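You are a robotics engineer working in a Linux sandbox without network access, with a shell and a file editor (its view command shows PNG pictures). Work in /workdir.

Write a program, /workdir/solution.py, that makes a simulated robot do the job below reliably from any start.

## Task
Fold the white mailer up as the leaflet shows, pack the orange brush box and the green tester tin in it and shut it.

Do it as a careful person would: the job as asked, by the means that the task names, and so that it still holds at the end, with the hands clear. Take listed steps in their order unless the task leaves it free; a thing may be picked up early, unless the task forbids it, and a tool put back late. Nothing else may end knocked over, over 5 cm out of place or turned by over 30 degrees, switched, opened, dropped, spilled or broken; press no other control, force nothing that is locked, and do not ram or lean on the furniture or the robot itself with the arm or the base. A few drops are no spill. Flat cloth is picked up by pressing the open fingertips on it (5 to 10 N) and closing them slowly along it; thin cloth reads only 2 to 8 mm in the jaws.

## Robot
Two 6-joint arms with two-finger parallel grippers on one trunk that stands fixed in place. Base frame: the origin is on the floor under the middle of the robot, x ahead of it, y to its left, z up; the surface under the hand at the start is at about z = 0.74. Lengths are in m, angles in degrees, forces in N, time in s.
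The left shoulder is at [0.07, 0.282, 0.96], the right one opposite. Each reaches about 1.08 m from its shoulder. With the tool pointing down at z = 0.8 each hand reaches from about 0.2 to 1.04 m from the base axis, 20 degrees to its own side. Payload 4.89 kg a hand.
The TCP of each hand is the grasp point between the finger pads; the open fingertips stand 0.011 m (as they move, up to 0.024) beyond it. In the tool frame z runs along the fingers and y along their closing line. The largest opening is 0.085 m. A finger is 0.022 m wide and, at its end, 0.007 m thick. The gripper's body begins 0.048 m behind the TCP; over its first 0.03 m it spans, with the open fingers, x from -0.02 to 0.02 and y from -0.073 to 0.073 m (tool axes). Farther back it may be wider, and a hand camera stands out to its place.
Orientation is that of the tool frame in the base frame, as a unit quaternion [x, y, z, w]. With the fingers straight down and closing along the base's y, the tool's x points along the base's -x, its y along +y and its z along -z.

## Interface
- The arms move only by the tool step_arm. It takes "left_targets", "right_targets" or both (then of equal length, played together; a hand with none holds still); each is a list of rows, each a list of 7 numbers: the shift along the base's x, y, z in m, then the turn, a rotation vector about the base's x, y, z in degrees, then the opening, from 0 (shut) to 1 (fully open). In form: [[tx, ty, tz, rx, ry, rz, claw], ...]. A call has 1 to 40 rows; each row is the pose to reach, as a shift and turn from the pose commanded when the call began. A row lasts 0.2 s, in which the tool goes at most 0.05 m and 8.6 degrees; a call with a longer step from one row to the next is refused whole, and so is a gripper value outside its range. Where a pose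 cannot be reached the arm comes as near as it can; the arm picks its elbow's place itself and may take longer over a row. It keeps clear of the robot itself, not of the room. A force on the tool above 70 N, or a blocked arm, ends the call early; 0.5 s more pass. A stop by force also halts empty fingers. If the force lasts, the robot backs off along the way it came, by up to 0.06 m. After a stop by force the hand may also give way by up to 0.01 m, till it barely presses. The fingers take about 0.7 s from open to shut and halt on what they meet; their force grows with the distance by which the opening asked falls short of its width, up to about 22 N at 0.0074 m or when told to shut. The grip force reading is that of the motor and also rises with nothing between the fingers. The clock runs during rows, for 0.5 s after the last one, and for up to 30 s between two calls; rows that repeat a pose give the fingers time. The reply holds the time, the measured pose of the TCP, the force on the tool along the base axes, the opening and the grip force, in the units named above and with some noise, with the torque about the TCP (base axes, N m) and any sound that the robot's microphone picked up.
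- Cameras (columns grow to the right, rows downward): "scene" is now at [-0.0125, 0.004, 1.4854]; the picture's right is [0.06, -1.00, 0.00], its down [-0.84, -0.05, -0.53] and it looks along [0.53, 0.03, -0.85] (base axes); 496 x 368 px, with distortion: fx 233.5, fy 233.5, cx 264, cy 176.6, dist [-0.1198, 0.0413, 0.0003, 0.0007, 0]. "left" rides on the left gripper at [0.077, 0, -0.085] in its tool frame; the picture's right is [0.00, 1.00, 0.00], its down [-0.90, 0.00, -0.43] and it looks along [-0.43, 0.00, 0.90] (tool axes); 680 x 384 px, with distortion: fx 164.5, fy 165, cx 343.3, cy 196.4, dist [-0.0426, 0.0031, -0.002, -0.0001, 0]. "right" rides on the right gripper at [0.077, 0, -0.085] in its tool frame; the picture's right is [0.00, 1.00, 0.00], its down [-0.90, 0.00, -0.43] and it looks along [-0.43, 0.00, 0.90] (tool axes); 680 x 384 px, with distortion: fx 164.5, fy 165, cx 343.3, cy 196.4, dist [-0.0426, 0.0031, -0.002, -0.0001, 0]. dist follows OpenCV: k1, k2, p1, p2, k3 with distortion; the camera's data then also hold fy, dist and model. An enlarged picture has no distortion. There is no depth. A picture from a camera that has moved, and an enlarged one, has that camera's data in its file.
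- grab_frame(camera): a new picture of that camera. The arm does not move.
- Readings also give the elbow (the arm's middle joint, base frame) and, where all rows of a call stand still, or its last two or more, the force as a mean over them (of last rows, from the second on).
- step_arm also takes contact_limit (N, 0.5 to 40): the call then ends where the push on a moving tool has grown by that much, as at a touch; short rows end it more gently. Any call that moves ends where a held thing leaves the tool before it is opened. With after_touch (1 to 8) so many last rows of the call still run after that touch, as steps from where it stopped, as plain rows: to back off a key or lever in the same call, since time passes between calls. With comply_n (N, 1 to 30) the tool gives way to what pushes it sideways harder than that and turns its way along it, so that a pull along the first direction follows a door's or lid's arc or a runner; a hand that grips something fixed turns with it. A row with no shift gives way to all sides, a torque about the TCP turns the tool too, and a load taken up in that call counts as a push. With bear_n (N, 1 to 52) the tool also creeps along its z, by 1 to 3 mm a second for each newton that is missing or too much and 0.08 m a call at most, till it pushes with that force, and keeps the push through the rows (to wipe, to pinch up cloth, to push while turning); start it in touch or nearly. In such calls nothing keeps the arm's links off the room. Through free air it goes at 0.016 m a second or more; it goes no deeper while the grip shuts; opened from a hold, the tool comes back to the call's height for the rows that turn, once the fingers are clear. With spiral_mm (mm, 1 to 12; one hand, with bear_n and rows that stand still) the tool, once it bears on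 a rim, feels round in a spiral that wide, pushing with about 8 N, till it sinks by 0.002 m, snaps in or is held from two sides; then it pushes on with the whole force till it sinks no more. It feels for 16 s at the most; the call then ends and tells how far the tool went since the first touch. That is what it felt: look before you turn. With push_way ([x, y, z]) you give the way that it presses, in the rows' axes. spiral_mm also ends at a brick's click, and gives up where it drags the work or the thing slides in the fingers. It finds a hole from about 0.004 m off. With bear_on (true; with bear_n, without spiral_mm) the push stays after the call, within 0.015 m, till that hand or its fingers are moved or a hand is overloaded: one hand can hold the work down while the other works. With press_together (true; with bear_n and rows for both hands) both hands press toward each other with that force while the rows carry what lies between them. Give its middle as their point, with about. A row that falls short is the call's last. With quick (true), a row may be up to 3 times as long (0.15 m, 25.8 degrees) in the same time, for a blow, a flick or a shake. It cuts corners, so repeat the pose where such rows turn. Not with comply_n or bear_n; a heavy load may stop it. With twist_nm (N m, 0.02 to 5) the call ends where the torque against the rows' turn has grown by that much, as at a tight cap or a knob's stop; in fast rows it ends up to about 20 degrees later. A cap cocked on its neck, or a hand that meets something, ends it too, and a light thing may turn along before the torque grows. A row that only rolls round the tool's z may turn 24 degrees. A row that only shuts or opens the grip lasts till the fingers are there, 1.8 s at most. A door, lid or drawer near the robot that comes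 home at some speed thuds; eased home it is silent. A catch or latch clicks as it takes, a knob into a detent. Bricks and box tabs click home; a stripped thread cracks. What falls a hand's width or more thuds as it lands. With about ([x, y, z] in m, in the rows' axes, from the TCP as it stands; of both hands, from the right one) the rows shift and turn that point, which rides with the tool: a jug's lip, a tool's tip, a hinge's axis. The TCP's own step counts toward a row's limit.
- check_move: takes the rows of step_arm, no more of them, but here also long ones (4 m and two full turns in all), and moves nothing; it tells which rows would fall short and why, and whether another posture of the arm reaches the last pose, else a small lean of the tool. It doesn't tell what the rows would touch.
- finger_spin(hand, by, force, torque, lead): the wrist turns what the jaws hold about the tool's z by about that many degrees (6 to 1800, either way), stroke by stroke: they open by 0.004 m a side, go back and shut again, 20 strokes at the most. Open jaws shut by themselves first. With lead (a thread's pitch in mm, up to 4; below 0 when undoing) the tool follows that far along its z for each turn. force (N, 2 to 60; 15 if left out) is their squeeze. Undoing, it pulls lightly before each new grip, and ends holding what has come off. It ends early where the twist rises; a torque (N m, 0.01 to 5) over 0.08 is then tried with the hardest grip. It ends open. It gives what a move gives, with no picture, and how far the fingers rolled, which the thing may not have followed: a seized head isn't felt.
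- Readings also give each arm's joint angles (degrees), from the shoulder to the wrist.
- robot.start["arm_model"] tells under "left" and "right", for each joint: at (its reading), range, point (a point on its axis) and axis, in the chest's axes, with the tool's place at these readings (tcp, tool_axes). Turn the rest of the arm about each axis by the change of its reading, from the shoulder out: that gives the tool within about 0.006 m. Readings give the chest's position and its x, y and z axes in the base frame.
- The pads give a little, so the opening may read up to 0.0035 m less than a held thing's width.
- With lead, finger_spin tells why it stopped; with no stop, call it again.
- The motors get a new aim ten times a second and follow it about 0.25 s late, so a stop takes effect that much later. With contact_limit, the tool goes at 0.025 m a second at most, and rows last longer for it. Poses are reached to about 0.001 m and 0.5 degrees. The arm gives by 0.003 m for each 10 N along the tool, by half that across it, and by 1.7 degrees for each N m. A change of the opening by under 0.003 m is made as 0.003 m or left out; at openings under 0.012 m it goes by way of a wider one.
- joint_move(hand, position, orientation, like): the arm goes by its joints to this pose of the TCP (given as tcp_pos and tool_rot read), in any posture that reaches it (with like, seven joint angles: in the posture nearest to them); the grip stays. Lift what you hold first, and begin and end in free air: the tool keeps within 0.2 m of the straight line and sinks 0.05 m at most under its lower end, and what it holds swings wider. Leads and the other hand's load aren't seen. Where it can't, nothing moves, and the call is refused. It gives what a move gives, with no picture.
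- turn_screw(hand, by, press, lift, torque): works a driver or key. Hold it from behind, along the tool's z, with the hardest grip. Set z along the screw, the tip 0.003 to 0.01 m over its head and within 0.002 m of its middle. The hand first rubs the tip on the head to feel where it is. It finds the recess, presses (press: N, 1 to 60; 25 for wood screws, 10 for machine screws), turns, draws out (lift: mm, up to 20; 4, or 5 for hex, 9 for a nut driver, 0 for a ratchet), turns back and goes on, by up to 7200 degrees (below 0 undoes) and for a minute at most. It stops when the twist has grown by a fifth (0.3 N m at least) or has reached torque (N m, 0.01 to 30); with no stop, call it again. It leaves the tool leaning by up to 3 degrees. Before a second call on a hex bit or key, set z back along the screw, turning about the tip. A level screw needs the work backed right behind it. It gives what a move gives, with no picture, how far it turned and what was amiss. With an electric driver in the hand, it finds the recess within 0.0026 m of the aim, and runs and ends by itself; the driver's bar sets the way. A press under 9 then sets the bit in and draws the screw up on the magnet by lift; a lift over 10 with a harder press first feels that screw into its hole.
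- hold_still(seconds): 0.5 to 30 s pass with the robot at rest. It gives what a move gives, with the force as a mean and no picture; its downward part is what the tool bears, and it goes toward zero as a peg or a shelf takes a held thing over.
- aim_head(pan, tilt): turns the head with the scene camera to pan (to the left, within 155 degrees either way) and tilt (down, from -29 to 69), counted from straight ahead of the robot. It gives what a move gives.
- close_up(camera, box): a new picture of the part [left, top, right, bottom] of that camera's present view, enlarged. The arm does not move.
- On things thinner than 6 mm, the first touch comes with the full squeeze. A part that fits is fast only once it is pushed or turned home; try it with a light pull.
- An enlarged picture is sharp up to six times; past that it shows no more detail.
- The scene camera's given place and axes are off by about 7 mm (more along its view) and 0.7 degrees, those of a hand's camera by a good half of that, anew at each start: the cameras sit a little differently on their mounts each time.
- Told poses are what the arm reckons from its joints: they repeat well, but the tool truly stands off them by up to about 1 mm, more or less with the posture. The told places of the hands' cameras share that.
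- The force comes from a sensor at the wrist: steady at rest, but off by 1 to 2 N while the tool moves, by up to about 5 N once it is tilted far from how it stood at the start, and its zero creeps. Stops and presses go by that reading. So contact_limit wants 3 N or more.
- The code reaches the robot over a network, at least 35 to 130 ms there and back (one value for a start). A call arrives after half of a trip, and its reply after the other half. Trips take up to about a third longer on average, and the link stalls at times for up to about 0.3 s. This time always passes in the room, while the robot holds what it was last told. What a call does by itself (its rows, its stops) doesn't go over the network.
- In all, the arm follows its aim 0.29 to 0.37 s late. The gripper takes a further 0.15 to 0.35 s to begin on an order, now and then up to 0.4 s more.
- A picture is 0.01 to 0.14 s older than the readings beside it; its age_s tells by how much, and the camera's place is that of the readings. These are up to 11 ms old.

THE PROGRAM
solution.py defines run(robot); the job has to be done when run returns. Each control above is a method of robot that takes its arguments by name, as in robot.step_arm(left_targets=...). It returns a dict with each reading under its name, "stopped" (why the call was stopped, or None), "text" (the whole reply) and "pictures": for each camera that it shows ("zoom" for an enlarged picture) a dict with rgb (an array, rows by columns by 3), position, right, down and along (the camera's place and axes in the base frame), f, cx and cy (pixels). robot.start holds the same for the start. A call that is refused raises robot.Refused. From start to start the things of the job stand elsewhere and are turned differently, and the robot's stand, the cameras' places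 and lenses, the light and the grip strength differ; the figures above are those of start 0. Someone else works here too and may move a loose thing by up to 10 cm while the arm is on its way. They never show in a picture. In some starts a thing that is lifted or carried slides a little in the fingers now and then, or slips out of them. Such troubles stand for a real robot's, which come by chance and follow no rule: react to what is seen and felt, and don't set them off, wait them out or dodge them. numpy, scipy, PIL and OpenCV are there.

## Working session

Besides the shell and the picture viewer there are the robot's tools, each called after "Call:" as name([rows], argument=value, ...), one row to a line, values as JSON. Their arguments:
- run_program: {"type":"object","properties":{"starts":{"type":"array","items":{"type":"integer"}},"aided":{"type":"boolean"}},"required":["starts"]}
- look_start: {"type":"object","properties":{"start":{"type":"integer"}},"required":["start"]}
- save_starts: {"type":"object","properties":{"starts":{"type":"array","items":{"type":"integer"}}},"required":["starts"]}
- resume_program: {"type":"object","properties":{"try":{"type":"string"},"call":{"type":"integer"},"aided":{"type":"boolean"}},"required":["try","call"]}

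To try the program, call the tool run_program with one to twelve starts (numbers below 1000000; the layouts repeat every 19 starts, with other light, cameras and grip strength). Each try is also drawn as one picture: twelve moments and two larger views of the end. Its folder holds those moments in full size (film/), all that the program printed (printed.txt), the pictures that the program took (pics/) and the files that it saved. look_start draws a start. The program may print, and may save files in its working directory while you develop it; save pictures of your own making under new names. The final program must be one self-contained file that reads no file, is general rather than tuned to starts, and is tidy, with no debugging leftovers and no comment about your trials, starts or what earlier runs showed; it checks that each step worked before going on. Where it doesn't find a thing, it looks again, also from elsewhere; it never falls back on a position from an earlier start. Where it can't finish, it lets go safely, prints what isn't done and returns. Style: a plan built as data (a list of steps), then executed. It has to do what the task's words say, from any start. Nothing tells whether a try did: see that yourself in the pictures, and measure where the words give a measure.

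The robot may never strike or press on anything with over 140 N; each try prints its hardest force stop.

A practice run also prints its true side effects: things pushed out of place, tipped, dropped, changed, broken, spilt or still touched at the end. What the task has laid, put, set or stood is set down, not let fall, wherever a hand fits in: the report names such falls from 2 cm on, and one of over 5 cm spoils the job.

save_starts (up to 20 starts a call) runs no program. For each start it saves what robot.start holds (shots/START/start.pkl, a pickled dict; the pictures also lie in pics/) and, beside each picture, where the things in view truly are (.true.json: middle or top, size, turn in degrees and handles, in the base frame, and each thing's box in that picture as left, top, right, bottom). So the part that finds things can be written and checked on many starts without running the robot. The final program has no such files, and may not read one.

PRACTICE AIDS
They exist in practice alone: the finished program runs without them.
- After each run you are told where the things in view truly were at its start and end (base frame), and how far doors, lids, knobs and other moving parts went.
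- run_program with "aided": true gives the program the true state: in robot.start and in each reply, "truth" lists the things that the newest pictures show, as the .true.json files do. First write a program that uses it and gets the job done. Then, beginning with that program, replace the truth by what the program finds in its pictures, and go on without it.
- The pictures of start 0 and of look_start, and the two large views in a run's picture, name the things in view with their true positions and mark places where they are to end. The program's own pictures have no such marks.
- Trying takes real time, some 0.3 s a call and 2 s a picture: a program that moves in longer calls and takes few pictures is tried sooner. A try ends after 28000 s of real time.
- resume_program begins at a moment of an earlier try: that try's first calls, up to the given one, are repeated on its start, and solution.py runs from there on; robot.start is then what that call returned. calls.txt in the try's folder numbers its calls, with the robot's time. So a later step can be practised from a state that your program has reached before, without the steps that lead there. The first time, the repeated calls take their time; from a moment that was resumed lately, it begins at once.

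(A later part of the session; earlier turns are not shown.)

Call:
run_program(starts=[21,22,24,25,26,28,31,32,33,34,35,37], aided=true)

```text
start 21: the program ran to its end; ended at 1123 s after 450 calls; force stops 0; side effects: none; picture: runs/061_start21/film.png
truly, at the start (base frame, m): white mailer middle [0.399, 0.064, 0.741], turned -114.0 degrees; orange brush box middle [0.494, -0.19, 0.748], turned 178.0 degrees; white mailer inside top [0.403, 0.062, 0.742], turned -114.0 degrees; green tester tin middle [0.547, 0.27, 0.748], turned 129.0 degrees; grey outer cup middle [0.525, -0.385, 0.772], turned -90.0 degrees; mailer leaflet middle [0.768, -0.021, 0.873], turned -104.0 degrees; white mailer right lid wing middle [0.508, -0.09, 0.741], turned to 0.0 degrees (shut 90.0, open 0.0); white mailer tuck flap middle [0.615, -0.031, 0.741], turned to -0.0 degrees (shut 90.0, open 0.0); white cup liner middle [0.435, -0.38, 0.769], turned -90.0 degrees; black cup collar middle [0.575, -0.48, 0.748], turned 90.0 degrees; white mailer lid middle [0.545, 0.0, 0.741], turned to -0.0 degrees (shut 90.0, open 0.0); white mailer right back ear middle [0.428, -0.065, 0.741], turned to 0.0 degrees (shut 90.0, open 0.0); spray gun leaflet middle [0.744, -0.59, 0.873], turned -90.0 degrees; green strainer middle [0.345, -0.385, 0.751], turned -90.0 degrees; white mailer back wall middle [0.473, 0.032, 0.741], turned to -0.0 degrees (shut 90.0, open 0.0); white mailer left lid wing middle [0.586, 0.088, 0.741], turned to 0.0 degrees (shut 90.0, open 0.0)
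truly, at the end (base frame, m): white mailer middle [0.441, 0.034, 0.741], turned -87.0 degrees; green tester tin middle [0.462, 0.034, 0.75], turned 178.0 degrees; white cup liner middle [0.435, -0.38, 0.769], turned -90.0 degrees; yellow cup lid middle [0.355, -0.46, 0.758], turned -90.0 degrees; grey outer cup middle [0.525, -0.385, 0.772], turned -90.0 degrees; green strainer middle [0.345, -0.385, 0.751], turned -90.0 degrees; needle spring middle [0.35, -0.535, 0.758], turned -90.0 degrees; paint needle middle [0.35, -0.585, 0.775], turned -90.0 degrees; black cup collar middle [0.575, -0.48, 0.748], turned 90.0 degrees; parts block middle [0.35, -0.59, 0.748], turned -90.0 degrees; white mailer left wall top middle [0.437, 0.118, 0.795], turned to 88.4 degrees (shut 90.0, open 0.0); white mailer left outer wall middle [0.437, 0.12, 0.768], turned to 89.5 degrees (shut 90.0, open 0.0); white mailer left lid wing middle [0.436, 0.111, 0.774], turned to 90.4 degrees (shut 90.0, open 0.0); white mailer left inner wall middle [0.437, 0.115, 0.769], turned to 90.8 degrees (shut 90.0, open 0.0); white mailer left front ear middle [0.406, 0.116, 0.767], turned to 89.5 degrees (shut 90.0, open 0.0); spray gun leaflet middle [0.744, -0.59, 0.873], turned -90.0 degrees
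truly, parts that move: white mailer right lid wing turns from 90 (shut) to 0 (open) degrees: 0 at the start, -0.1 to 152.1 on the way, 89.3 at the end; white mailer tuck flap turns from 90 (shut) to 0 (open) degrees: -0 at the start, -0 to 110.7 on the way, 89.3 at the end; white mailer lid turns from 90 (shut) to 0 (open) degrees: -0 at the start, -4.7 to 90.3 on the way, 90.3 at the end; white mailer right back ear turns from 90 (shut) to 0 (open) degrees: 0 at the start, -4.5 to 142.6 on the way, 89.5 at the end; white mailer back wall turns from 90 (shut) to 0 (open) degrees: -0 at the start, -0 to 96.8 on the way, 90.9 at the end; white mailer left lid wing turns from 90 (shut) to 0 (open) degrees: 0 at the start, -0.2 to 154.7 on the way, 90.4 at the end; white mailer left inner wall turns from 90 (shut) to 0 (open) degrees: 0 at the start, 0 to 106.9 on the way, 90.8 at the end; white mailer left wall top turns from 90 (shut) to 0 (open) degrees: 0 at the start, 0 to 103.4 on the way, 88.4 at the end
last step 14 True

start 22: the program ran to its end; ended at 1069 s after 409 calls; force stops 0; side effects: none; picture: runs/061_start22/film.png
truly, at the start (base frame, m): white mailer middle [0.35, 0.046, 0.741], turned -64.0 degrees; orange brush box middle [0.407, -0.245, 0.748], turned -48.0 degrees; white mailer inside top [0.354, 0.048, 0.742], turned -64.0 degrees; green tester tin middle [0.557, 0.202, 0.75], turned 153.0 degrees; grey outer cup middle [0.525, -0.435, 0.772], turned -90.0 degrees; white mailer right inner wall middle [0.425, -0.108, 0.741], turned to -0.0 degrees (shut 90.0, open 0.0); white mailer right wall top middle [0.413, -0.082, 0.741], turned to -0.0 degrees (shut 90.0, open 0.0); white cup liner middle [0.435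, -0.43, 0.769], turned -90.0 degrees; white mailer right back ear middle [0.468, -0.015, 0.741], turned to -0.0 degrees (shut 90.0, open 0.0); white mailer tuck flap middle [0.563, 0.149, 0.741], turned to -0.0 degrees (shut 90.0, open 0.0); white mailer right outer wall middle [0.4, -0.056, 0.741], turned to -0.0 degrees (shut 90.0, open 0.0); white mailer right lid wing middle [0.538, 0.029, 0.741], turned to 0.0 degrees (shut 90.0, open 0.0); mailer leaflet middle [0.766, 0.043, 0.873], turned -90.0 degrees; white mailer left lid wing middle [0.453, 0.204, 0.741], turned to 0.0 degrees (shut 90.0, open 0.0); black cup collar middle [0.575, -0.53, 0.748], turned 90.0 degrees; white mailer right front ear middle [0.326, -0.084, 0.741], turned to -0.0 degrees (shut 90.0, open 0.0)
truly, at the end (base frame, m): white mailer middle [0.455, 0.162, 0.741], turned -91.0 degrees; white mailer inside top [0.459, 0.162, 0.742], turned -91.0 degrees; green tester tin middle [0.475, 0.16, 0.75], turned 121.0 degrees; white cup liner middle [0.435, -0.43, 0.769], turned -90.0 degrees; grey outer cup middle [0.525, -0.435, 0.772], turned -90.0 degrees; green strainer middle [0.345, -0.435, 0.751], turned -90.0 degrees; yellow cup lid middle [0.355, -0.51, 0.758], turned -90.0 degrees; white mailer left wall top middle [0.456, 0.245, 0.795], turned to 88.9 degrees (shut 90.0, open 0.0); white mailer left outer wall middle [0.456, 0.248, 0.768], turned to 89.5 degrees (shut 90.0, open 0.0); white mailer left lid wing middle [0.455, 0.238, 0.774], turned to 94.0 degrees (shut 90.0, open 0.0); white mailer left inner wall middle [0.456, 0.243, 0.769], turned to 90.3 degrees (shut 90.0, open 0.0); needle spring middle [0.35, -0.585, 0.758], turned -90.0 degrees; black cup collar middle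 [0.575, -0.53, 0.748], turned 90.0 degrees; paint needle middle [0.35, -0.635, 0.775], turned -90.0 degrees; white mailer lid middle [0.455, 0.162, 0.794], turned to 90.4 degrees (shut 90.0, open 0.0); parts block middle [0.35, -0.64, 0.748], turned -90.0 degrees
truly, parts that move: white mailer right inner wall turns from 90 (shut) to 0 (open) degrees: -0 at the start, -0 to 105.7 on the way, 90.9 at the end; white mailer right wall top turns from 90 (shut) to 0 (open) degrees: -0 at the start, -0.3 to 102.9 on the way, 88.3 at the end; white mailer right back ear turns from 90 (shut) to 0 (open) degrees: -0 at the start, -4.2 to 141.2 on the way, 89.5 at the end; white mailer tuck flap turns from 90 (shut) to 0 (open) degrees: -0 at the start, -0 to 112 on the way, 89.2 at the end; white mailer right outer wall turns from 90 (shut) to 0 (open) degrees: -0 at the start, -0 to 90.2 on the way, 89.5 at the end; white mailer right lid wing turns from 90 (shut) to 0 (open) degrees: 0 at the start, -0.1 to 151.2 on the way, 89 at the end; white mailer left lid wing turns from 90 (shut) to 0 (open) degrees: 0 at the start, -0.1 to 159.4 on the way, 94 at the end; white mailer right front ear turns from 90 (shut) to 0 (open) degrees: -0 at the start, -21.8 to 150 on the way, 89.5 at the end
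last step 14 True

start 24: the program ran to its end; ended at 1054 s after 424 calls; force stops 0; side effects: none; picture: runs/061_start24/film.png
truly, at the start (base frame, m): white mailer middle [0.412, 0.083, 0.741], turned -127.0 degrees; orange brush box middle [0.574, -0.2, 0.748], turned -8.0 degrees; white mailer inside top [0.415, 0.081, 0.742], turned -127.0 degrees; green tester tin middle [0.534, 0.272, 0.75], turned 158.0 degrees; white mailer tuck flap middle [0.6, -0.059, 0.741], turned to -0.0 degrees (shut 90.0, open 0.0); white mailer right lid wing middle [0.482, -0.092, 0.741], turned to 0.0 degrees (shut 90.0, open 0.0); white mailer lid middle [0.54, -0.013, 0.741], turned to -0.0 degrees (shut 90.0, open 0.0); mailer leaflet middle [0.79, 0.069, 0.873], turned -86.0 degrees; grey outer cup middle [0.525, -0.385, 0.772], turned -90.0 degrees; white mailer left lid wing middle [0.6, 0.063, 0.741], turned to 0.0 degrees (shut 90.0, open 0.0); white mailer right back ear middle [0.411, -0.05, 0.741], turned to 0.0 degrees (shut 90.0, open 0.0); white mailer back wall middle [0.476, 0.035, 0.741], turned to -0.0 degrees (shut 90.0, open 0.0); white cup liner middle [0.435, -0.38, 0.769], turned -90.0 degrees; white mailer left inner wall middle [0.515, 0.22, 0.741], turned to -0.0 degrees (shut 90.0, open 0.0); white mailer left wall top middle [0.498, 0.197, 0.741], turned to -0.0 degrees (shut 90.0, open 0.0); black cup collar middle [0.575, -0.48, 0.748], turned 90.0 degrees
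truly, at the end (base frame, m): white mailer inside top [0.462, 0.208, 0.742], turned -89.0 degrees; green tester tin middle [0.479, 0.207, 0.75], turned 130.0 degrees; white cup liner middle [0.435, -0.38, 0.769], turned -90.0 degrees; white mailer left wall top middle [0.457, 0.292, 0.795], turned to 88.7 degrees (shut 90.0, open 0.0); yellow cup lid middle [0.355, -0.46, 0.758], turned -90.0 degrees; grey outer cup middle [0.525, -0.385, 0.772], turned -90.0 degrees; green strainer middle [0.345, -0.385, 0.751], turned -90.0 degrees; white mailer left outer wall middle [0.457, 0.294, 0.768], turned to 89.5 degrees (shut 90.0, open 0.0); white mailer left front ear middle [0.427, 0.291, 0.767], turned to 89.5 degrees (shut 90.0, open 0.0); white mailer left lid wing middle [0.457, 0.285, 0.773], turned to 91.6 degrees (shut 90.0, open 0.0); white mailer left inner wall middle [0.457, 0.289, 0.769], turned to 90.5 degrees (shut 90.0, open 0.0); white mailer left back ear middle [0.487, 0.292, 0.766], turned to 89.5 degrees (shut 90.0, open 0.0); needle spring middle [0.35, -0.535, 0.758], turned -90.0 degrees; paint needle middle [0.35, -0.585, 0.775], turned -90.0 degrees; white mailer lid middle [0.459, 0.208, 0.793], turned to 91.4 degrees (shut 90.0, open 0.0); black cup collar middle [0.575, -0.48, 0.748], turned 90.0 degrees
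truly, parts that move: white mailer tuck flap turns from 90 (shut) to 0 (open) degrees: -0 at the start, -0 to 110.3 on the way, 88.1 at the end; white mailer right lid wing turns from 90 (shut) to 0 (open) degrees: 0 at the start, 0 to 152.5 on the way, 89.7 at the end; white mailer lid turns from 90 (shut) to 0 (open) degrees: -0 at the start, -5.1 to 91.4 on the way, 91.4 at the end; white mailer left lid wing turns from 90 (shut) to 0 (open) degrees: 0 at the start, -0.1 to 155.6 on the way, 91.6 at the end; white mailer right back ear turns from 90 (shut) to 0 (open) degrees: 0 at the start, -4.4 to 142.3 on the way, 89.5 at the end; white mailer back wall turns from 90 (shut) to 0 (open) degrees: -0 at the start, -0 to 96.4 on the way, 90.7 at the end; white mailer left inner wall turns from 90 (shut) to 0 (open) degrees: -0 at the start, -0 to 96.7 on the way, 90.5 at the end; white mailer left wall top turns from 90 (shut) to 0 (open) degrees: -0 at the start, -0 to 103.4 on the way, 88.7 at the end
last step 14 True

start 25: the program ran to its end; ended at 983 s after 397 calls; force stops 0; side effects: none; picture: runs/061_start25/film.png
truly, at the start (base frame, m): white mailer middle [0.351, 0.038, 0.741], turned -86.0 degrees; orange brush box middle [0.438, -0.25, 0.748], turned 80.0 degrees; white mailer inside top [0.355, 0.038, 0.742], turned -86.0 degrees; green tester tin middle [0.539, 0.246, 0.748], turned -96.0 degrees; white mailer left lid wing middle [0.506, 0.145, 0.741], turned to 0.0 degrees (shut 90.0, open 0.0); white mailer left back ear middle [0.423, 0.149, 0.741], turned to 0.0 degrees (shut 90.0, open 0.0); white mailer tuck flap middle [0.587, 0.052, 0.741], turned to -0.0 degrees (shut 90.0, open 0.0); white mailer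 lid middle [0.511, 0.047, 0.741], turned to -0.0 degrees (shut 90.0, open 0.0); grey outer cup middle [0.525, -0.435, 0.772], turned -90.0 degrees; white cup liner middle [0.435, -0.43, 0.769], turned -90.0 degrees; white mailer right inner wall middle [0.362, -0.133, 0.741], turned to 0.0 degrees (shut 90.0, open 0.0); mailer leaflet middle [0.747, -0.08, 0.873], turned -106.0 degrees; white mailer right back ear middle [0.437, -0.064, 0.741], turned to 0.0 degrees (shut 90.0, open 0.0); white mailer right lid wing middle [0.519, -0.05, 0.741], turned to 0.0 degrees (shut 90.0, open 0.0); white mailer back wall middle [0.432, 0.043, 0.741], turned to -0.0 degrees (shut 90.0, open 0.0); white mailer left inner wall middle [0.341, 0.208, 0.741], turned to 0.0 degrees (shut 90.0, open 0.0)
truly, at the end (base frame, m): white mailer middle [0.462, 0.008, 0.741], turned -86.0 degrees; orange brush box middle [0.435, 0.004, 0.75], turned 95.0 degrees; green tester tin middle [0.483, 0.01, 0.75], turned -61.0 degrees; white cup liner middle [0.435, -0.43, 0.769], turned -90.0 degrees; grey outer cup middle [0.525, -0.435, 0.772], turned -90.0 degrees; green strainer middle [0.345, -0.435, 0.751], turned -90.0 degrees; yellow cup lid middle [0.355, -0.51, 0.758], turned -90.0 degrees; needle spring middle [0.35, -0.585, 0.758], turned -90.0 degrees; black cup collar middle [0.575, -0.53, 0.748], turned 90.0 degrees; paint needle middle [0.35, -0.635, 0.775], turned -90.0 degrees; parts block middle [0.35, -0.64, 0.748], turned -90.0 degrees; white mailer left wall top middle [0.456, 0.092, 0.795], turned to 89.0 degrees (shut 90.0, open 0.0); white mailer left outer wall middle [0.456, 0.094, 0.768], turned to 89.5 degrees (shut 90.0, open 0.0); white mailer left front ear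 middle [0.425, 0.089, 0.767], turned to 89.5 degrees (shut 90.0, open 0.0); white mailer right wall top middle [0.469, -0.075, 0.795], turned to 88.6 degrees (shut 90.0, open 0.0); white mailer left lid wing middle [0.455, 0.085, 0.774], turned to 90.0 degrees (shut 90.0, open 0.0)
truly, parts that move: white mailer left lid wing turns from 90 (shut) to 0 (open) degrees: 0 at the start, -0.5 to 153.3 on the way, 90 at the end; white mailer left back ear turns from 90 (shut) to 0 (open) degrees: 0 at the start, -1.3 to 143.8 on the way, 89.5 at the end; white mailer tuck flap turns from 90 (shut) to 0 (open) degrees: -0 at the start, -0 to 109.1 on the way, 89.5 at the end; white mailer lid turns from 90 (shut) to 0 (open) degrees: -0 at the start, -5.3 to 90 on the way, 90 at the end; white mailer right inner wall turns from 90 (shut) to 0 (open) degrees: 0 at the start, 0 to 100 on the way, 90.7 at the end; white mailer right back ear turns from 90 (shut) to 0 (open) degrees: 0 at the start, -4.2 to 144.8 on the way, 89.5 at the end; white mailer right lid wing turns from 90 (shut) to 0 (open) degrees: 0 at the start, 0 to 153.8 on the way, 90.5 at the end; white mailer back wall turns from 90 (shut) to 0 (open) degrees: -0 at the start, -0 to 95.7 on the way, 91 at the end
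last step 14 True

start 26: the program ran to its end; ended at 1096 s after 430 calls; force stops 0; side effects: none; picture: runs/061_start26/film.png
truly, at the start (base frame, m): white mailer middle [0.361, 0.045, 0.741], turned -83.0 degrees; orange brush box middle [0.42, -0.3, 0.748], turned -105.0 degrees; white mailer inside top [0.365, 0.045, 0.742], turned -83.0 degrees; green tester tin middle [0.554, 0.176, 0.75], turned -74.0 degrees; mailer leaflet middle [0.732, 0.059, 0.873], turned -81.0 degrees; white mailer right lid wing middle [0.532, -0.033, 0.741], turned to 0.0 degrees (shut 90.0, open 0.0); white mailer left lid wing middle [0.51, 0.16, 0.741], turned to -0.0 degrees (shut 90.0, open 0.0); white mailer right back ear middle [0.451, -0.052, 0.741], turned to 0.0 degrees (shut 90.0, open 0.0); grey outer cup middle [0.475, -0.435, 0.772], turned -90.0 degrees; white mailer right inner wall middle [0.38, -0.125, 0.741], turned to -0.0 degrees (shut 90.0, open 0.0); white mailer left back ear middle [0.427, 0.16, 0.741], turned to 0.0 degrees (shut 90.0, open 0.0); white mailer tuck flap middle [0.595, 0.072, 0.741], turned to 0.0 degrees (shut 90.0, open 0.0); white mailer right wall top middle [0.377, -0.096, 0.741], turned to -0.0 degrees (shut 90.0, open 0.0); white mailer lid middle [0.52, 0.063, 0.741], turned to -0.0 degrees (shut 90.0, open 0.0); white mailer right outer wall middle [0.374, -0.067, 0.741], turned to -0.0 degrees (shut 90.0, open 0.0); white mailer left inner wall middle [0.341, 0.215, 0.741], turned to -0.0 degrees (shut 90.0, open 0.0)
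truly, at the end (base frame, m): white mailer middle [0.498, 0.174, 0.741], turned -80.0 degrees; white mailer inside top [0.502, 0.174, 0.742], turned -80.0 degrees; green tester tin middle [0.518, 0.175, 0.75], turned -93.0 degrees; white cup liner middle [0.385, -0.43, 0.769], turned -90.0 degrees; grey outer cup middle [0.475, -0.435, 0.772], turned -90.0 degrees; white mailer left wall top middle [0.484, 0.256, 0.795], turned to 88.4 degrees (shut 90.0, open 0.0); green strainer middle [0.295, -0.435, 0.751], turned -90.0 degrees; yellow cup lid middle [0.305, -0.51, 0.758], turned -90.0 degrees; white mailer left outer wall middle [0.484, 0.258, 0.768], turned to 89.5 degrees (shut 90.0, open 0.0); white mailer left front ear middle [0.454, 0.251, 0.767], turned to 89.5 degrees (shut 90.0, open 0.0); white mailer left lid wing middle [0.484, 0.25, 0.774], turned to 91.1 degrees (shut 90.0, open 0.0); black cup collar middle [0.525, -0.53, 0.748], turned 90.0 degrees; white mailer left inner wall middle [0.485, 0.253, 0.769], turned to 90.8 degrees (shut 90.0, open 0.0); white mailer left back ear middle [0.514, 0.261, 0.766], turned to 89.5 degrees (shut 90.0, open 0.0); needle spring middle [0.3, -0.585, 0.758], turned -90.0 degrees; white mailer lid middle [0.498, 0.174, 0.794], turned to 90.5 degrees (shut 90.0, open 0.0)
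truly, parts that move: white mailer right lid wing turns from 90 (shut) to 0 (open) degrees: 0 at the start, 0 to 152 on the way, 89.3 at the end; white mailer left lid wing turns from 90 (shut) to 0 (open) degrees: -0 at the start, -0.4 to 154.7 on the way, 91.1 at the end; white mailer right back ear turns from 90 (shut) to 0 (open) degrees: 0 at the start, -4.4 to 142.3 on the way, 89.5 at the end; white mailer right inner wall turns from 90 (shut) to 0 (open) degrees: -0 at the start, -0 to 105.3 on the way, 90.9 at the end; white mailer left back ear turns from 90 (shut) to 0 (open) degrees: 0 at the start, -1.3 to 145.1 on the way, 89.5 at the end; white mailer tuck flap turns from 90 (shut) to 0 (open) degrees: 0 at the start, 0 to 109.4 on the way, 89 at the end; white mailer right wall top turns from 90 (shut) to 0 (open) degrees: -0 at the start, -0.4 to 103.5 on the way, 88.4 at the end; white mailer lid turns from 90 (shut) to 0 (open) degrees: -0 at the start, -5.3 to 90.5 on the way, 90.5 at the end
last step 14 True

start 28: the program ran to its end; ended at 181 s after 103 calls; force stops 0; side effects: none; picture: runs/061_start28/film.png
truly, at the start (base frame, m): white mailer middle [0.524, -0.075, 0.741], turned 7.0 degrees; orange brush box middle [0.597, -0.255, 0.748], turned 13.0 degrees; white mailer inside top [0.523, -0.071, 0.742], turned 7.0 degrees; green tester tin middle [0.658, 0.156, 0.748], turned 120.0 degrees; white mailer right lid wing middle [0.601, 0.097, 0.741], turned to 0.0 degrees (shut 90.0, open 0.0); white mailer right back ear middle [0.62, 0.016, 0.741], turned to 0.0 degrees (shut 90.0, open 0.0); white mailer tuck flap middle [0.495, 0.159, 0.741], turned to -0.0 degrees (shut 90.0, open 0.0); white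 mailer lid middle [0.504, 0.084, 0.741], turned to -0.0 degrees (shut 90.0, open 0.0); mailer leaflet middle [0.83, -0.062, 0.873], turned -87.0 degrees; white mailer right inner wall middle [0.694, -0.054, 0.741], turned to 0.0 degrees (shut 90.0, open 0.0); white mailer right wall top middle [0.665, -0.058, 0.741], turned to 0.0 degrees (shut 90.0, open 0.0); white mailer back wall middle [0.514, 0.005, 0.741], turned to -0.0 degrees (shut 90.0, open 0.0); grey outer cup middle [0.575, -0.485, 0.772], turned -90.0 degrees; white mailer right outer wall middle [0.636, -0.061, 0.741], turned to -0.0 degrees (shut 90.0, open 0.0); white cup liner middle [0.485, -0.48, 0.769], turned -90.0 degrees; white mailer left lid wing middle [0.407, 0.073, 0.741], turned to 0.0 degrees (shut 90.0, open 0.0)
truly, at the end (base frame, m): white mailer middle [0.524, -0.075, 0.741], turned 7.0 degrees; orange brush box middle [0.597, -0.255, 0.748], turned 13.0 degrees; white mailer inside top [0.523, -0.071, 0.742], turned 7.0 degrees; green tester tin middle [0.661, 0.155, 0.748], turned 120.0 degrees; white cup liner middle [0.485, -0.48, 0.769], turned -90.0 degrees; green strainer middle [0.395, -0.485, 0.751], turned -90.0 degrees; yellow cup lid middle [0.405, -0.56, 0.758], turned -90.0 degrees; grey outer cup middle [0.575, -0.485, 0.772], turned -90.0 degrees; needle spring middle [0.4, -0.635, 0.758], turned -90.0 degrees; paint needle middle [0.4, -0.685, 0.775], turned -90.0 degrees; black cup collar middle [0.625, -0.58, 0.748], turned 90.0 degrees; white mailer left front ear middle [0.428, -0.166, 0.741], turned to 0.0 degrees (shut 90.0, open 0.0); parts block middle [0.4, -0.69, 0.748], turned -90.0 degrees; white mailer tuck flap middle [0.495, 0.159, 0.741], turned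 to -0.0 degrees (shut 90.0, open 0.0); white mailer front wall middle [0.534, -0.155, 0.741], turned to 0.0 degrees (shut 90.0, open 0.0); white mailer left wall top middle [0.383, -0.092, 0.741], turned to -0.0 degrees (shut 90.0, open 0.0)
truly, parts that move: white mailer right lid wing turns from 90 (shut) to 0 (open) degrees: 0 at the start, 0 to 0 on the way, -0 at the end; white mailer right back ear turns from 90 (shut) to 0 (open) degrees: 0 at the start, 0 to 0 on the way, 0 at the end; white mailer tuck flap turns from 90 (shut) to 0 (open) degrees: -0 at the start, -0 to -0 on the way, -0 at the end; white mailer lid turns from 90 (shut) to 0 (open) degrees: -0 at the start, -0 to -0 on the way, -0 at the end; white mailer right inner wall turns from 90 (shut) to 0 (open) degrees: 0 at the start, 0 to 0 on the way, -0 at the end; white mailer right wall top turns from 90 (shut) to 0 (open) degrees: 0 at the start, 0 to 0 on the way, -0 at the end; white mailer back wall turns from 90 (shut) to 0 (open) degrees: -0 at the start, -0 to -0 on the way, 0 at the end; white mailer right outer wall turns from 90 (shut) to 0 (open) degrees: -0 at the start, -0 to -0 on the way, 0 at the end
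last step 1 False

start 31: the program ran to its end; ended at 927 s after 378 calls; force stops 0; side effects: none; picture: runs/061_start31/film.png
truly, at the start (base frame, m): white mailer middle [0.436, 0.13, 0.741], turned -57.0 degrees; orange brush box middle [0.52, -0.254, 0.748], turned -14.0 degrees; white mailer inside top [0.439, 0.133, 0.742], turned -57.0 degrees; green tester tin middle [0.631, 0.26, 0.75], turned -58.0 degrees; mailer leaflet middle [0.808, -0.057, 0.873], turned -96.0 degrees; white mailer left lid wing middle [0.519, 0.3, 0.741], turned to 0.0 degrees (shut 90.0, open 0.0); grey outer cup middle [0.575, -0.385, 0.772], turned -90.0 degrees; white mailer tuck flap middle [0.634, 0.258, 0.741], turned to -0.0 degrees (shut 90.0, open 0.0); white mailer lid middle [0.57, 0.217, 0.741], turned to -0.0 degrees (shut 90.0, open 0.0); white mailer left back ear middle [0.444, 0.263, 0.741], turned to 0.0 degrees (shut 90.0, open 0.0); white cup liner middle [0.485, -0.38, 0.769], turned -90.0 degrees; white mailer back wall middle [0.504, 0.174, 0.741], turned to -0.0 degrees (shut 90.0, open 0.0); black cup collar middle [0.625, -0.48, 0.748], turned 90.0 degrees; white mailer left wall top middle [0.359, 0.25, 0.741], turned to 0.0 degrees (shut 90.0, open 0.0); white mailer left outer wall middle [0.375, 0.225, 0.741], turned to -0.0 degrees (shut 90.0, open 0.0); white mailer left inner wall middle [0.343, 0.274, 0.741], turned to 0.0 degrees (shut 90.0, open 0.0)
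truly, at the end (base frame, m): white mailer middle [0.463, -0.001, 0.741], turned -90.0 degrees; orange brush box middle [0.433, -0.001, 0.75], turned 90.0 degrees; white mailer inside top [0.467, -0.001, 0.742], turned -90.0 degrees; green tester tin middle [0.483, -0.001, 0.75], turned -28.0 degrees; white cup liner middle [0.485, -0.38, 0.769], turned -90.0 degrees; yellow cup lid middle [0.405, -0.46, 0.758], turned -90.0 degrees; green strainer middle [0.395, -0.385, 0.751], turned -90.0 degrees; needle spring middle [0.4, -0.535, 0.758], turned -90.0 degrees; grey outer cup middle [0.575, -0.385, 0.772], turned -90.0 degrees; paint needle middle [0.4, -0.585, 0.775], turned -90.0 degrees; parts block middle [0.4, -0.59, 0.748], turned -90.0 degrees; black cup collar middle [0.625, -0.48, 0.748], turned 90.0 degrees; white mailer right lid wing middle [0.517, -0.098, 0.849], turned to -0.0 degrees (shut 90.0, open 0.0); white mailer left lid wing middle [0.515, 0.097, 0.849], turned to 0.1 degrees (shut 90.0, open 0.0); white mailer right wall top middle [0.463, -0.085, 0.795], turned to 87.6 degrees (shut 90.0, open 0.0); white mailer left wall top middle [0.462, 0.082, 0.795], turned to 88.8 degrees (shut 90.0, open 0.0)
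truly, parts that move: white mailer left lid wing turns from 90 (shut) to 0 (open) degrees: 0 at the start, 0 to 1.2 on the way, 0.1 at the end; white mailer tuck flap turns from 90 (shut) to 0 (open) degrees: -0 at the start, -0 to 102 on the way, 60.1 at the end; white mailer lid turns from 90 (shut) to 0 (open) degrees: -0 at the start, -1.4 to 13.1 on the way, 0.1 at the end; white mailer left back ear turns from 90 (shut) to 0 (open) degrees: 0 at the start, -1.3 to 144.4 on the way, 89.5 at the end; white mailer back wall turns from 90 (shut) to 0 (open) degrees: -0 at the start, -0 to 96.4 on the way, 90 at the end; white mailer left wall top turns from 90 (shut) to 0 (open) degrees: 0 at the start, 0 to 102.9 on the way, 88.8 at the end; white mailer left outer wall turns from 90 (shut) to 0 (open) degrees: -0 at the start, -0 to 90.5 on the way, 89.5 at the end; white mailer left inner wall turns from 90 (shut) to 0 (open) degrees: 0 at the start, 0 to 107.4 on the way, 90.4 at the end
last step 10 False

start 32: the program ran to its end; ended at 932 s after 383 calls; force stops 0; side effects: none; picture: runs/061_start32/film.png
truly, at the start (base frame, m): white mailer middle [0.478, -0.006, 0.741], turned -56.0 degrees; orange brush box middle [0.63, -0.277, 0.748], turned 50.0 degrees; white mailer inside top [0.482, -0.004, 0.742], turned -56.0 degrees; green tester tin middle [0.417, 0.246, 0.748], turned -82.0 degrees; white mailer left lid wing middle [0.558, 0.165, 0.741], turned to 0.0 degrees (shut 90.0, open 0.0); white mailer tuck flap middle [0.674, 0.126, 0.741], turned to -0.0 degrees (shut 90.0, open 0.0); white mailer lid middle [0.611, 0.083, 0.741], turned to -0.0 degrees (shut 90.0, open 0.0); white mailer left back ear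 middle [0.484, 0.126, 0.741], turned to 0.0 degrees (shut 90.0, open 0.0); white mailer right inner wall middle [0.574, -0.148, 0.741], turned to 0.0 degrees (shut 90.0, open 0.0); white mailer back wall middle [0.545, 0.039, 0.741], turned to -0.0 degrees (shut 90.0, open 0.0); white mailer right front ear middle [0.473, -0.139, 0.741], turned to -0.0 degrees (shut 90.0, open 0.0); white mailer right wall top middle [0.558, -0.124, 0.741], turned to 0.0 degrees (shut 90.0, open 0.0); white mailer right outer wall middle [0.542, -0.1, 0.741], turned to -0.0 degrees (shut 90.0, open 0.0); white mailer left outer wall middle [0.415, 0.087, 0.741], turned to -0.0 degrees (shut 90.0, open 0.0); white mailer left wall top middle [0.399, 0.112, 0.741], turned to 0.0 degrees (shut 90.0, open 0.0); white mailer left inner wall middle [0.383, 0.135, 0.741], turned to 0.0 degrees (shut 90.0, open 0.0)
truly, at the end (base frame, m): white mailer middle [0.464, -0.003, 0.741], turned -91.0 degrees; orange brush box middle [0.442, -0.002, 0.75], turned 91.0 degrees; white mailer inside top [0.468, -0.003, 0.742], turned -91.0 degrees; green tester tin middle [0.487, -0.004, 0.75], turned -53.0 degrees; white cup liner middle [0.485, -0.43, 0.769], turned -90.0 degrees; green strainer middle [0.395, -0.435, 0.751], turned -90.0 degrees; yellow cup lid middle [0.405, -0.51, 0.758], turned -90.0 degrees; grey outer cup middle [0.575, -0.435, 0.772], turned -90.0 degrees; needle spring middle [0.4, -0.585, 0.758], turned -90.0 degrees; paint needle middle [0.4, -0.635, 0.775], turned -90.0 degrees; parts block middle [0.4, -0.64, 0.748], turned -90.0 degrees; black cup collar middle [0.625, -0.53, 0.748], turned 90.0 degrees; white mailer right lid wing middle [0.517, -0.101, 0.849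], turned to -0.0 degrees (shut 90.0, open 0.0); white mailer left lid wing middle [0.519, 0.094, 0.849], turned to -0.1 degrees (shut 90.0, open 0.0); white mailer right wall top middle [0.464, -0.087, 0.795], turned to 88.5 degrees (shut 90.0, open 0.0); white mailer left wall top middle [0.465, 0.081, 0.795], turned to 88.5 degrees (shut 90.0, open 0.0)
truly, parts that move: white mailer left lid wing turns from 90 (shut) to 0 (open) degrees: 0 at the start, -0.1 to 1.8 on the way, -0.1 at the end; white mailer tuck flap turns from 90 (shut) to 0 (open) degrees: -0 at the start, -0 to 101.6 on the way, 60 at the end; white mailer lid turns from 90 (shut) to 0 (open) degrees: -0 at the start, -1.2 to 12.5 on the way, 0.1 at the end; white mailer left back ear turns from 90 (shut) to 0 (open) degrees: 0 at the start, -1.3 to 142.8 on the way, 89.5 at the end; white mailer right inner wall turns from 90 (shut) to 0 (open) degrees: 0 at the start, 0 to 106.8 on the way, 90.8 at the end; white mailer back wall turns from 90 (shut) to 0 (open) degrees: -0 at the start, -0 to 95.8 on the way, 89.9 at the end; white mailer right front ear turns from 90 (shut) to 0 (open) degrees: -0 at the start, -21.4 to 150.7 on the way, 89.5 at the end; white mailer right wall top turns from 90 (shut) to 0 (open) degrees: 0 at the start, -0.5 to 102.4 on the way, 88.5 at the end
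last step 10 False

start 33: the program ran to its end; ended at 1040 s after 407 calls; force stops 0; side effects: none; picture: runs/061_start33/film.png
truly, at the start (base frame, m): white mailer middle [0.595, 0.035, 0.741], turned -44.0 degrees; orange brush box middle [0.851, -0.245, 0.748], turned 8.0 degrees; white mailer inside top [0.598, 0.038, 0.742], turned -44.0 degrees; green tester tin middle [0.581, 0.211, 0.75], turned 63.0 degrees; white mailer left lid wing middle [0.636, 0.219, 0.741], turned to 0.0 degrees (shut 90.0, open 0.0); white mailer left back ear middle [0.572, 0.166, 0.741], turned to -0.0 degrees (shut 90.0, open 0.0); white mailer lid middle [0.706, 0.151, 0.741], turned to 0.0 degrees (shut 90.0, open 0.0); white mailer back wall middle [0.651, 0.093, 0.741], turned to -0.0 degrees (shut 90.0, open 0.0); white mailer left outer wall middle [0.513, 0.114, 0.741], turned to 0.0 degrees (shut 90.0, open 0.0); white mailer left wall top middle [0.492, 0.134, 0.741], turned to -0.0 degrees (shut 90.0, open 0.0); white mailer left inner wall middle [0.471, 0.154, 0.741], turned to -0.0 degrees (shut 90.0, open 0.0); white mailer tuck flap middle [0.758, 0.206, 0.741], turned to -0.0 degrees (shut 90.0, open 0.0); white mailer right front ear middle [0.617, -0.095, 0.741], turned to -0.0 degrees (shut 90.0, open 0.0); white mailer right inner wall middle [0.718, -0.083, 0.741], turned to -0.0 degrees (shut 90.0, open 0.0); white mailer right wall top middle [0.697, -0.063, 0.741], turned to -0.0 degrees (shut 90.0, open 0.0); white mailer right outer wall middle [0.676, -0.043, 0.741], turned to 0.0 degrees (shut 90.0, open 0.0)
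truly, at the end (base frame, m): white mailer middle [0.57, 0.04, 0.741], turned -92.0 degrees; green tester tin middle [0.591, 0.039, 0.75], turned 92.0 degrees; white mailer left wall top middle [0.573, 0.124, 0.795], turned to 87.7 degrees (shut 90.0, open 0.0); white mailer left front ear middle [0.542, 0.125, 0.767], turned to 89.5 degrees (shut 90.0, open 0.0); white mailer left outer wall middle [0.573, 0.126, 0.768], turned to 89.5 degrees (shut 90.0, open 0.0); white mailer left inner wall middle [0.573, 0.121, 0.769], turned to 91.6 degrees (shut 90.0, open 0.0); white mailer left lid wing middle [0.572, 0.118, 0.773], turned to 90.4 degrees (shut 90.0, open 0.0); light switch rocker middle [0.697, 0.626, 1.193], turned to 7.0 degrees (shut -7.0, open 7.0); white mailer front wall middle [0.516, 0.042, 0.768], turned to 89.3 degrees (shut 90.0, open 0.0); white mailer right wall top middle [0.567, -0.043, 0.795], turned to 88.3 degrees (shut 90.0, open 0.0); white mailer tuck flap middle [0.518, 0.042, 0.767], turned to 88.4 degrees (shut 90.0, open 0.0)
truly, parts that move: white mailer left lid wing turns from 90 (shut) to 0 (open) degrees: 0 at the start, -0.4 to 153.6 on the way, 90.4 at the end; white mailer left back ear turns from 90 (shut) to 0 (open) degrees: -0 at the start, -4.4 to 141 on the way, 89.5 at the end; white mailer lid turns from 90 (shut) to 0 (open) degrees: 0 at the start, -4.7 to 91.1 on the way, 91.1 at the end; white mailer back wall turns from 90 (shut) to 0 (open) degrees: -0 at the start, -0 to 97.1 on the way, 91.1 at the end; white mailer left outer wall turns from 90 (shut) to 0 (open) degrees: 0 at the start, 0 to 90.4 on the way, 89.5 at the end; white mailer left wall top turns from 90 (shut) to 0 (open) degrees: -0 at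 the start, -0.4 to 103.2 on the way, 87.7 at the end; white mailer left inner wall turns from 90 (shut) to 0 (open) degrees: -0 at the start, -0 to 92.3 on the way, 91.6 at the end; white mailer tuck flap turns from 90 (shut) to 0 (open) degrees: -0 at the start, -0 to 110.2 on the way, 88.4 at the end
last step 14 True

start 34: the program ran to its end; ended at 898 s after 375 calls; force stops 1, the hardest at 70 N; side effects: none; picture: runs/061_start34/film.png
truly, at the start (base frame, m): white mailer middle [0.334, 0.035, 0.741], turned -64.0 degrees; orange brush box middle [0.507, -0.184, 0.748], turned 86.0 degrees; white mailer inside top [0.338, 0.037, 0.742], turned -64.0 degrees; green tester tin middle [0.337, 0.3, 0.748], turned 174.0 degrees; mailer leaflet middle [0.717, -0.016, 0.873], turned -94.0 degrees; white mailer left lid wing middle [0.436, 0.194, 0.741], turned to 0.0 degrees (shut 90.0, open 0.0); white mailer tuck flap middle [0.546, 0.14, 0.741], turned to -0.0 degrees (shut 90.0, open 0.0); grey outer cup middle [0.475, -0.385, 0.772], turned -90.0 degrees; white mailer right inner wall middle [0.41, -0.118, 0.741], turned to 0.0 degrees (shut 90.0, open 0.0); white mailer lid middle [0.478, 0.106, 0.741], turned to -0.0 degrees (shut 90.0, open 0.0); white mailer right back ear middle [0.452, -0.025, 0.741], turned to 0.0 degrees (shut 90.0, open 0.0); white mailer right wall top middle [0.398, -0.092, 0.741], turned to 0.0 degrees (shut 90.0, open 0.0); white mailer right lid wing middle [0.522, 0.02, 0.741], turned to 0.0 degrees (shut 90.0, open 0.0); white mailer left back ear middle [0.358, 0.166, 0.741], turned to 0.0 degrees (shut 90.0, open 0.0); white mailer right outer wall middle [0.385, -0.066, 0.741], turned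 to -0.0 degrees (shut 90.0, open 0.0); white cup liner middle [0.385, -0.38, 0.769], turned -90.0 degrees
truly, at the end (base frame, m): white mailer middle [0.461, 0.176, 0.741], turned -94.0 degrees; orange brush box middle [0.507, -0.184, 0.748], turned 86.0 degrees; white mailer inside top [0.465, 0.176, 0.742], turned -94.0 degrees; green tester tin middle [0.729, 0.304, 0.748], turned 175.0 degrees; white mailer left lid wing middle [0.521, 0.269, 0.849], turned to 0.1 degrees (shut 90.0, open 0.0); white cup liner middle [0.385, -0.38, 0.769], turned -90.0 degrees; grey outer cup middle [0.475, -0.385, 0.772], turned -90.0 degrees; white mailer left wall top middle [0.467, 0.26, 0.795], turned to 88.5 degrees (shut 90.0, open 0.0); yellow cup lid middle [0.305, -0.46, 0.758], turned -90.0 degrees; black cup collar middle [0.525, -0.48, 0.748], turned 90.0 degrees; white mailer left front ear middle [0.437, 0.262, 0.767], turned to 89.5 degrees (shut 90.0, open 0.0); white mailer tuck flap middle [0.514, 0.172, 0.924], turned to 0.3 degrees (shut 90.0, open 0.0); green strainer middle [0.295, -0.385, 0.751], turned -90.0 degrees; white mailer left outer wall middle [0.467, 0.262, 0.768], turned to 89.5 degrees (shut 90.0, open 0.0); white mailer left inner wall middle [0.467, 0.257, 0.769], turned to 90.7 degrees (shut 90.0, open 0.0); needle spring middle [0.3, -0.535, 0.758], turned -90.0 degrees
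truly, parts that move: white mailer left lid wing turns from 90 (shut) to 0 (open) degrees: 0 at the start, -0.3 to 2.4 on the way, 0.1 at the end; white mailer tuck flap turns from 90 (shut) to 0 (open) degrees: -0 at the start, -0 to 2 on the way, 0.3 at the end; white mailer right inner wall turns from 90 (shut) to 0 (open) degrees: 0 at the start, 0 to 105.8 on the way, 90.9 at the end; white mailer lid turns from 90 (shut) to 0 (open) degrees: -0 at the start, -1.2 to 13 on the way, 0.1 at the end; white mailer right back ear turns from 90 (shut) to 0 (open) degrees: 0 at the start, -4.2 to 142.7 on the way, 89.5 at the end; white mailer right wall top turns from 90 (shut) to 0 (open) degrees: 0 at the start, -0.3 to 103.3 on the way, 89.5 at the end; white mailer right lid wing turns from 90 (shut) to 0 (open) degrees: 0 at the start, -0.1 to 1.9 on the way, 0 at the end; white mailer left back ear turns from 90 (shut) to 0 (open) degrees: 0 at the start, -1.3 to 145.3 on the way, 89.5 at the end
last step 7 False

start 35: the program ran to its end; ended at 1054 s after 430 calls; force stops 0; side effects: none; picture: runs/061_start35/film.png
truly, at the start (base frame, m): white mailer middle [0.363, -0.134, 0.741], turned -117.0 degrees; orange brush box middle [0.584, -0.397, 0.748], turned 39.0 degrees; white mailer inside top [0.367, -0.136, 0.742], turned -117.0 degrees; green tester tin middle [0.561, 0.061, 0.748], turned -142.0 degrees; grey outer cup middle [0.475, -0.535, 0.772], turned -90.0 degrees; white mailer left inner wall middle [0.442, 0.018, 0.741], turned to 0.0 degrees (shut 90.0, open 0.0); white cup liner middle [0.385, -0.53, 0.769], turned -90.0 degrees; mailer leaflet middle [0.754, -0.081, 0.873], turned -86.0 degrees;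 white mailer left wall top middle [0.429, -0.007, 0.741], turned to 0.0 degrees (shut 90.0, open 0.0); white mailer left back ear middle [0.482, -0.075, 0.741], turned to 0.0 degrees (shut 90.0, open 0.0); white mailer left outer wall middle [0.415, -0.033, 0.741], turned to -0.0 degrees (shut 90.0, open 0.0); white mailer left lid wing middle [0.551, -0.122, 0.741], turned to 0.0 degrees (shut 90.0, open 0.0); black cup collar middle [0.525, -0.63, 0.748], turned 90.0 degrees; green strainer middle [0.295, -0.535, 0.751], turned -90.0 degrees; white mailer left front ear middle [0.342, -0.003, 0.741], turned to -0.0 degrees (shut 90.0, open 0.0); yellow cup lid middle [0.305, -0.61, 0.758], turned -90.0 degrees
truly, at the end (base frame, m): white mailer middle [0.461, 0.064, 0.741], turned -82.0 degrees; white mailer inside top [0.465, 0.064, 0.742], turned -82.0 degrees; green tester tin middle [0.481, 0.065, 0.75], turned -163.0 degrees; white cup liner middle [0.385, -0.53, 0.769], turned -90.0 degrees; grey outer cup middle [0.475, -0.535, 0.772], turned -90.0 degrees; green strainer middle [0.295, -0.535, 0.751], turned -90.0 degrees; yellow cup lid middle [0.305, -0.61, 0.758], turned -90.0 degrees; black cup collar middle [0.525, -0.63, 0.748], turned 90.0 degrees; white mailer left wall top middle [0.449, 0.147, 0.795], turned to 88.6 degrees (shut 90.0, open 0.0); white mailer left outer wall middle [0.449, 0.149, 0.768], turned to 89.5 degrees (shut 90.0, open 0.0); white mailer left back ear middle [0.478, 0.151, 0.766], turned to 89.5 degrees (shut 90.0, open 0.0); white mailer left inner wall middle [0.449, 0.144, 0.769], turned to 90.6 degrees (shut 90.0, open 0.0); white mailer left lid wing middle [0.449, 0.139, 0.774], turned to 93.5 degrees (shut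 90.0, open 0.0); white mailer left front ear middle [0.419, 0.142, 0.767], turned to 89.5 degrees (shut 90.0, open 0.0); needle spring middle [0.3, -0.685, 0.758], turned -90.0 degrees; paint needle middle [0.3, -0.735, 0.775], turned -90.0 degrees
truly, parts that move: white mailer left inner wall turns from 90 (shut) to 0 (open) degrees: 0 at the start, 0 to 97.6 on the way, 90.6 at the end; white mailer left wall top turns from 90 (shut) to 0 (open) degrees: 0 at the start, 0 to 103.2 on the way, 88.6 at the end; white mailer left back ear turns from 90 (shut) to 0 (open) degrees: 0 at the start, -1.3 to 147.7 on the way, 89.5 at the end; white mailer left outer wall turns from 90 (shut) to 0 (open) degrees: -0 at the start, -0 to 90.4 on the way, 89.5 at the end; white mailer left lid wing turns from 90 (shut) to 0 (open) degrees: 0 at the start, -0.2 to 158.8 on the way, 93.5 at the end; white mailer left front ear turns from 90 (shut) to 0 (open) degrees: -0 at the start, -17.1 to 147.9 on the way, 89.5 at the end; white mailer right lid wing turns from 90 (shut) to 0 (open) degrees: 0 at the start, -0.1 to 150.1 on the way, 88.9 at the end; white mailer right back ear turns from 90 (shut) to 0 (open) degrees: 0 at the start, -4.3 to 140.4 on the way, 89.5 at the end
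last step 14 True

start 37: the program ran to its end; ended at 1112 s after 423 calls; force stops 0; side effects: none; picture: runs/061_start37/film.png
truly, at the start (base frame, m): white mailer middle [0.346, -0.151, 0.741], turned -82.0 degrees; orange brush box middle [0.591, -0.297, 0.748], turned -165.0 degrees; white mailer inside top [0.35, -0.15, 0.742], turned -82.0 degrees; green tester tin middle [0.483, 0.176, 0.748], turned -132.0 degrees; grey outer cup middle [0.475, -0.485, 0.772], turned -90.0 degrees; black cup collar middle [0.525, -0.58, 0.748], turned 90.0 degrees; white cup liner middle [0.385, -0.48, 0.769], turned -90.0 degrees; spray gun leaflet middle [0.694, -0.69, 0.873], turned -90.0 degrees; mailer leaflet middle [0.736, -0.005, 0.873], turned -85.0 degrees; white mailer right lid wing middle [0.519, -0.226, 0.741], turned to 0.0 degrees (shut 90.0, open 0.0); white mailer left lid wing middle [0.493, -0.033, 0.741], turned to 0.0 degrees (shut 90.0, open 0.0); white mailer right inner wall middle [0.369, -0.321, 0.741], turned to 0.0 degrees (shut 90.0, open 0.0); white mailer right back ear middle [0.438, -0.246, 0.741], turned to 0.0 degrees (shut 90.0, open 0.0); white mailer right wall top middle [0.365, -0.292, 0.741], turned to 0.0 degrees (shut 90.0, open 0.0); white mailer left back ear middle [0.41, -0.035, 0.741], turned to 0.0 degrees (shut 90.0, open 0.0); green strainer middle [0.295, -0.485, 0.751], turned -90.0 degrees
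truly, at the end (base frame, m): white mailer middle [0.481, 0.134, 0.741], turned -80.0 degrees; orange brush box middle [0.453, 0.127, 0.75], turned -81.0 degrees; white mailer inside top [0.484, 0.134, 0.742], turned -80.0 degrees; green tester tin middle [0.502, 0.134, 0.75], turned 177.0 degrees; white cup liner middle [0.385, -0.48, 0.769], turned -90.0 degrees; grey outer cup middle [0.475, -0.485, 0.772], turned -90.0 degrees; green strainer middle [0.295, -0.485, 0.751], turned -90.0 degrees; white mailer left wall top middle [0.466, 0.216, 0.795], turned to 88.7 degrees (shut 90.0, open 0.0); yellow cup lid middle [0.305, -0.56, 0.758], turned -90.0 degrees; white mailer left outer wall middle [0.466, 0.218, 0.768], turned to 89.5 degrees (shut 90.0, open 0.0); white mailer left lid wing middle [0.467, 0.209, 0.773], turned to 92.7 degrees (shut 90.0, open 0.0); white mailer left front ear middle [0.436, 0.211, 0.767], turned to 89.5 degrees (shut 90.0, open 0.0); white mailer left inner wall middle [0.467, 0.213, 0.769], turned to 90.5 degrees (shut 90.0, open 0.0); black cup collar middle [0.525, -0.58, 0.748], turned 90.0 degrees; white mailer left back ear middle [0.496, 0.221, 0.766], turned to 89.5 degrees (shut 90.0, open 0.0); needle spring middle [0.3, -0.635, 0.758], turned -90.0 degrees
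truly, parts that move: white mailer right lid wing turns from 90 (shut) to 0 (open) degrees: 0 at the start, 0 to 150.4 on the way, 88.9 at the end; white mailer left lid wing turns from 90 (shut) to 0 (open) degrees: 0 at the start, -0.6 to 157.3 on the way, 92.7 at the end; white mailer right inner wall turns from 90 (shut) to 0 (open) degrees: 0 at the start, 0 to 101.2 on the way, 90.9 at the end; white mailer right back ear turns from 90 (shut) to 0 (open) degrees: 0 at the start, -4.4 to 140.5 on the way, 89.5 at the end; white mailer right wall top turns from 90 (shut) to 0 (open) degrees: 0 at the start, -0.4 to 103 on the way, 88.4 at the end; white mailer left back ear turns from 90 (shut) to 0 (open) degrees: 0 at the start, -1.3 to 145.1 on the way, 89.5 at the end; white mailer right outer wall turns from 90 (shut) to 0 (open) degrees: -0 at the start, -0 to 90.4 on the way, 89.5 at the end; white mailer lid turns from 90 (shut) to 0 (open) degrees: -0 at the start, -4.8 to 90.9 on the way, 90.9 at the end
last step 14 True
```

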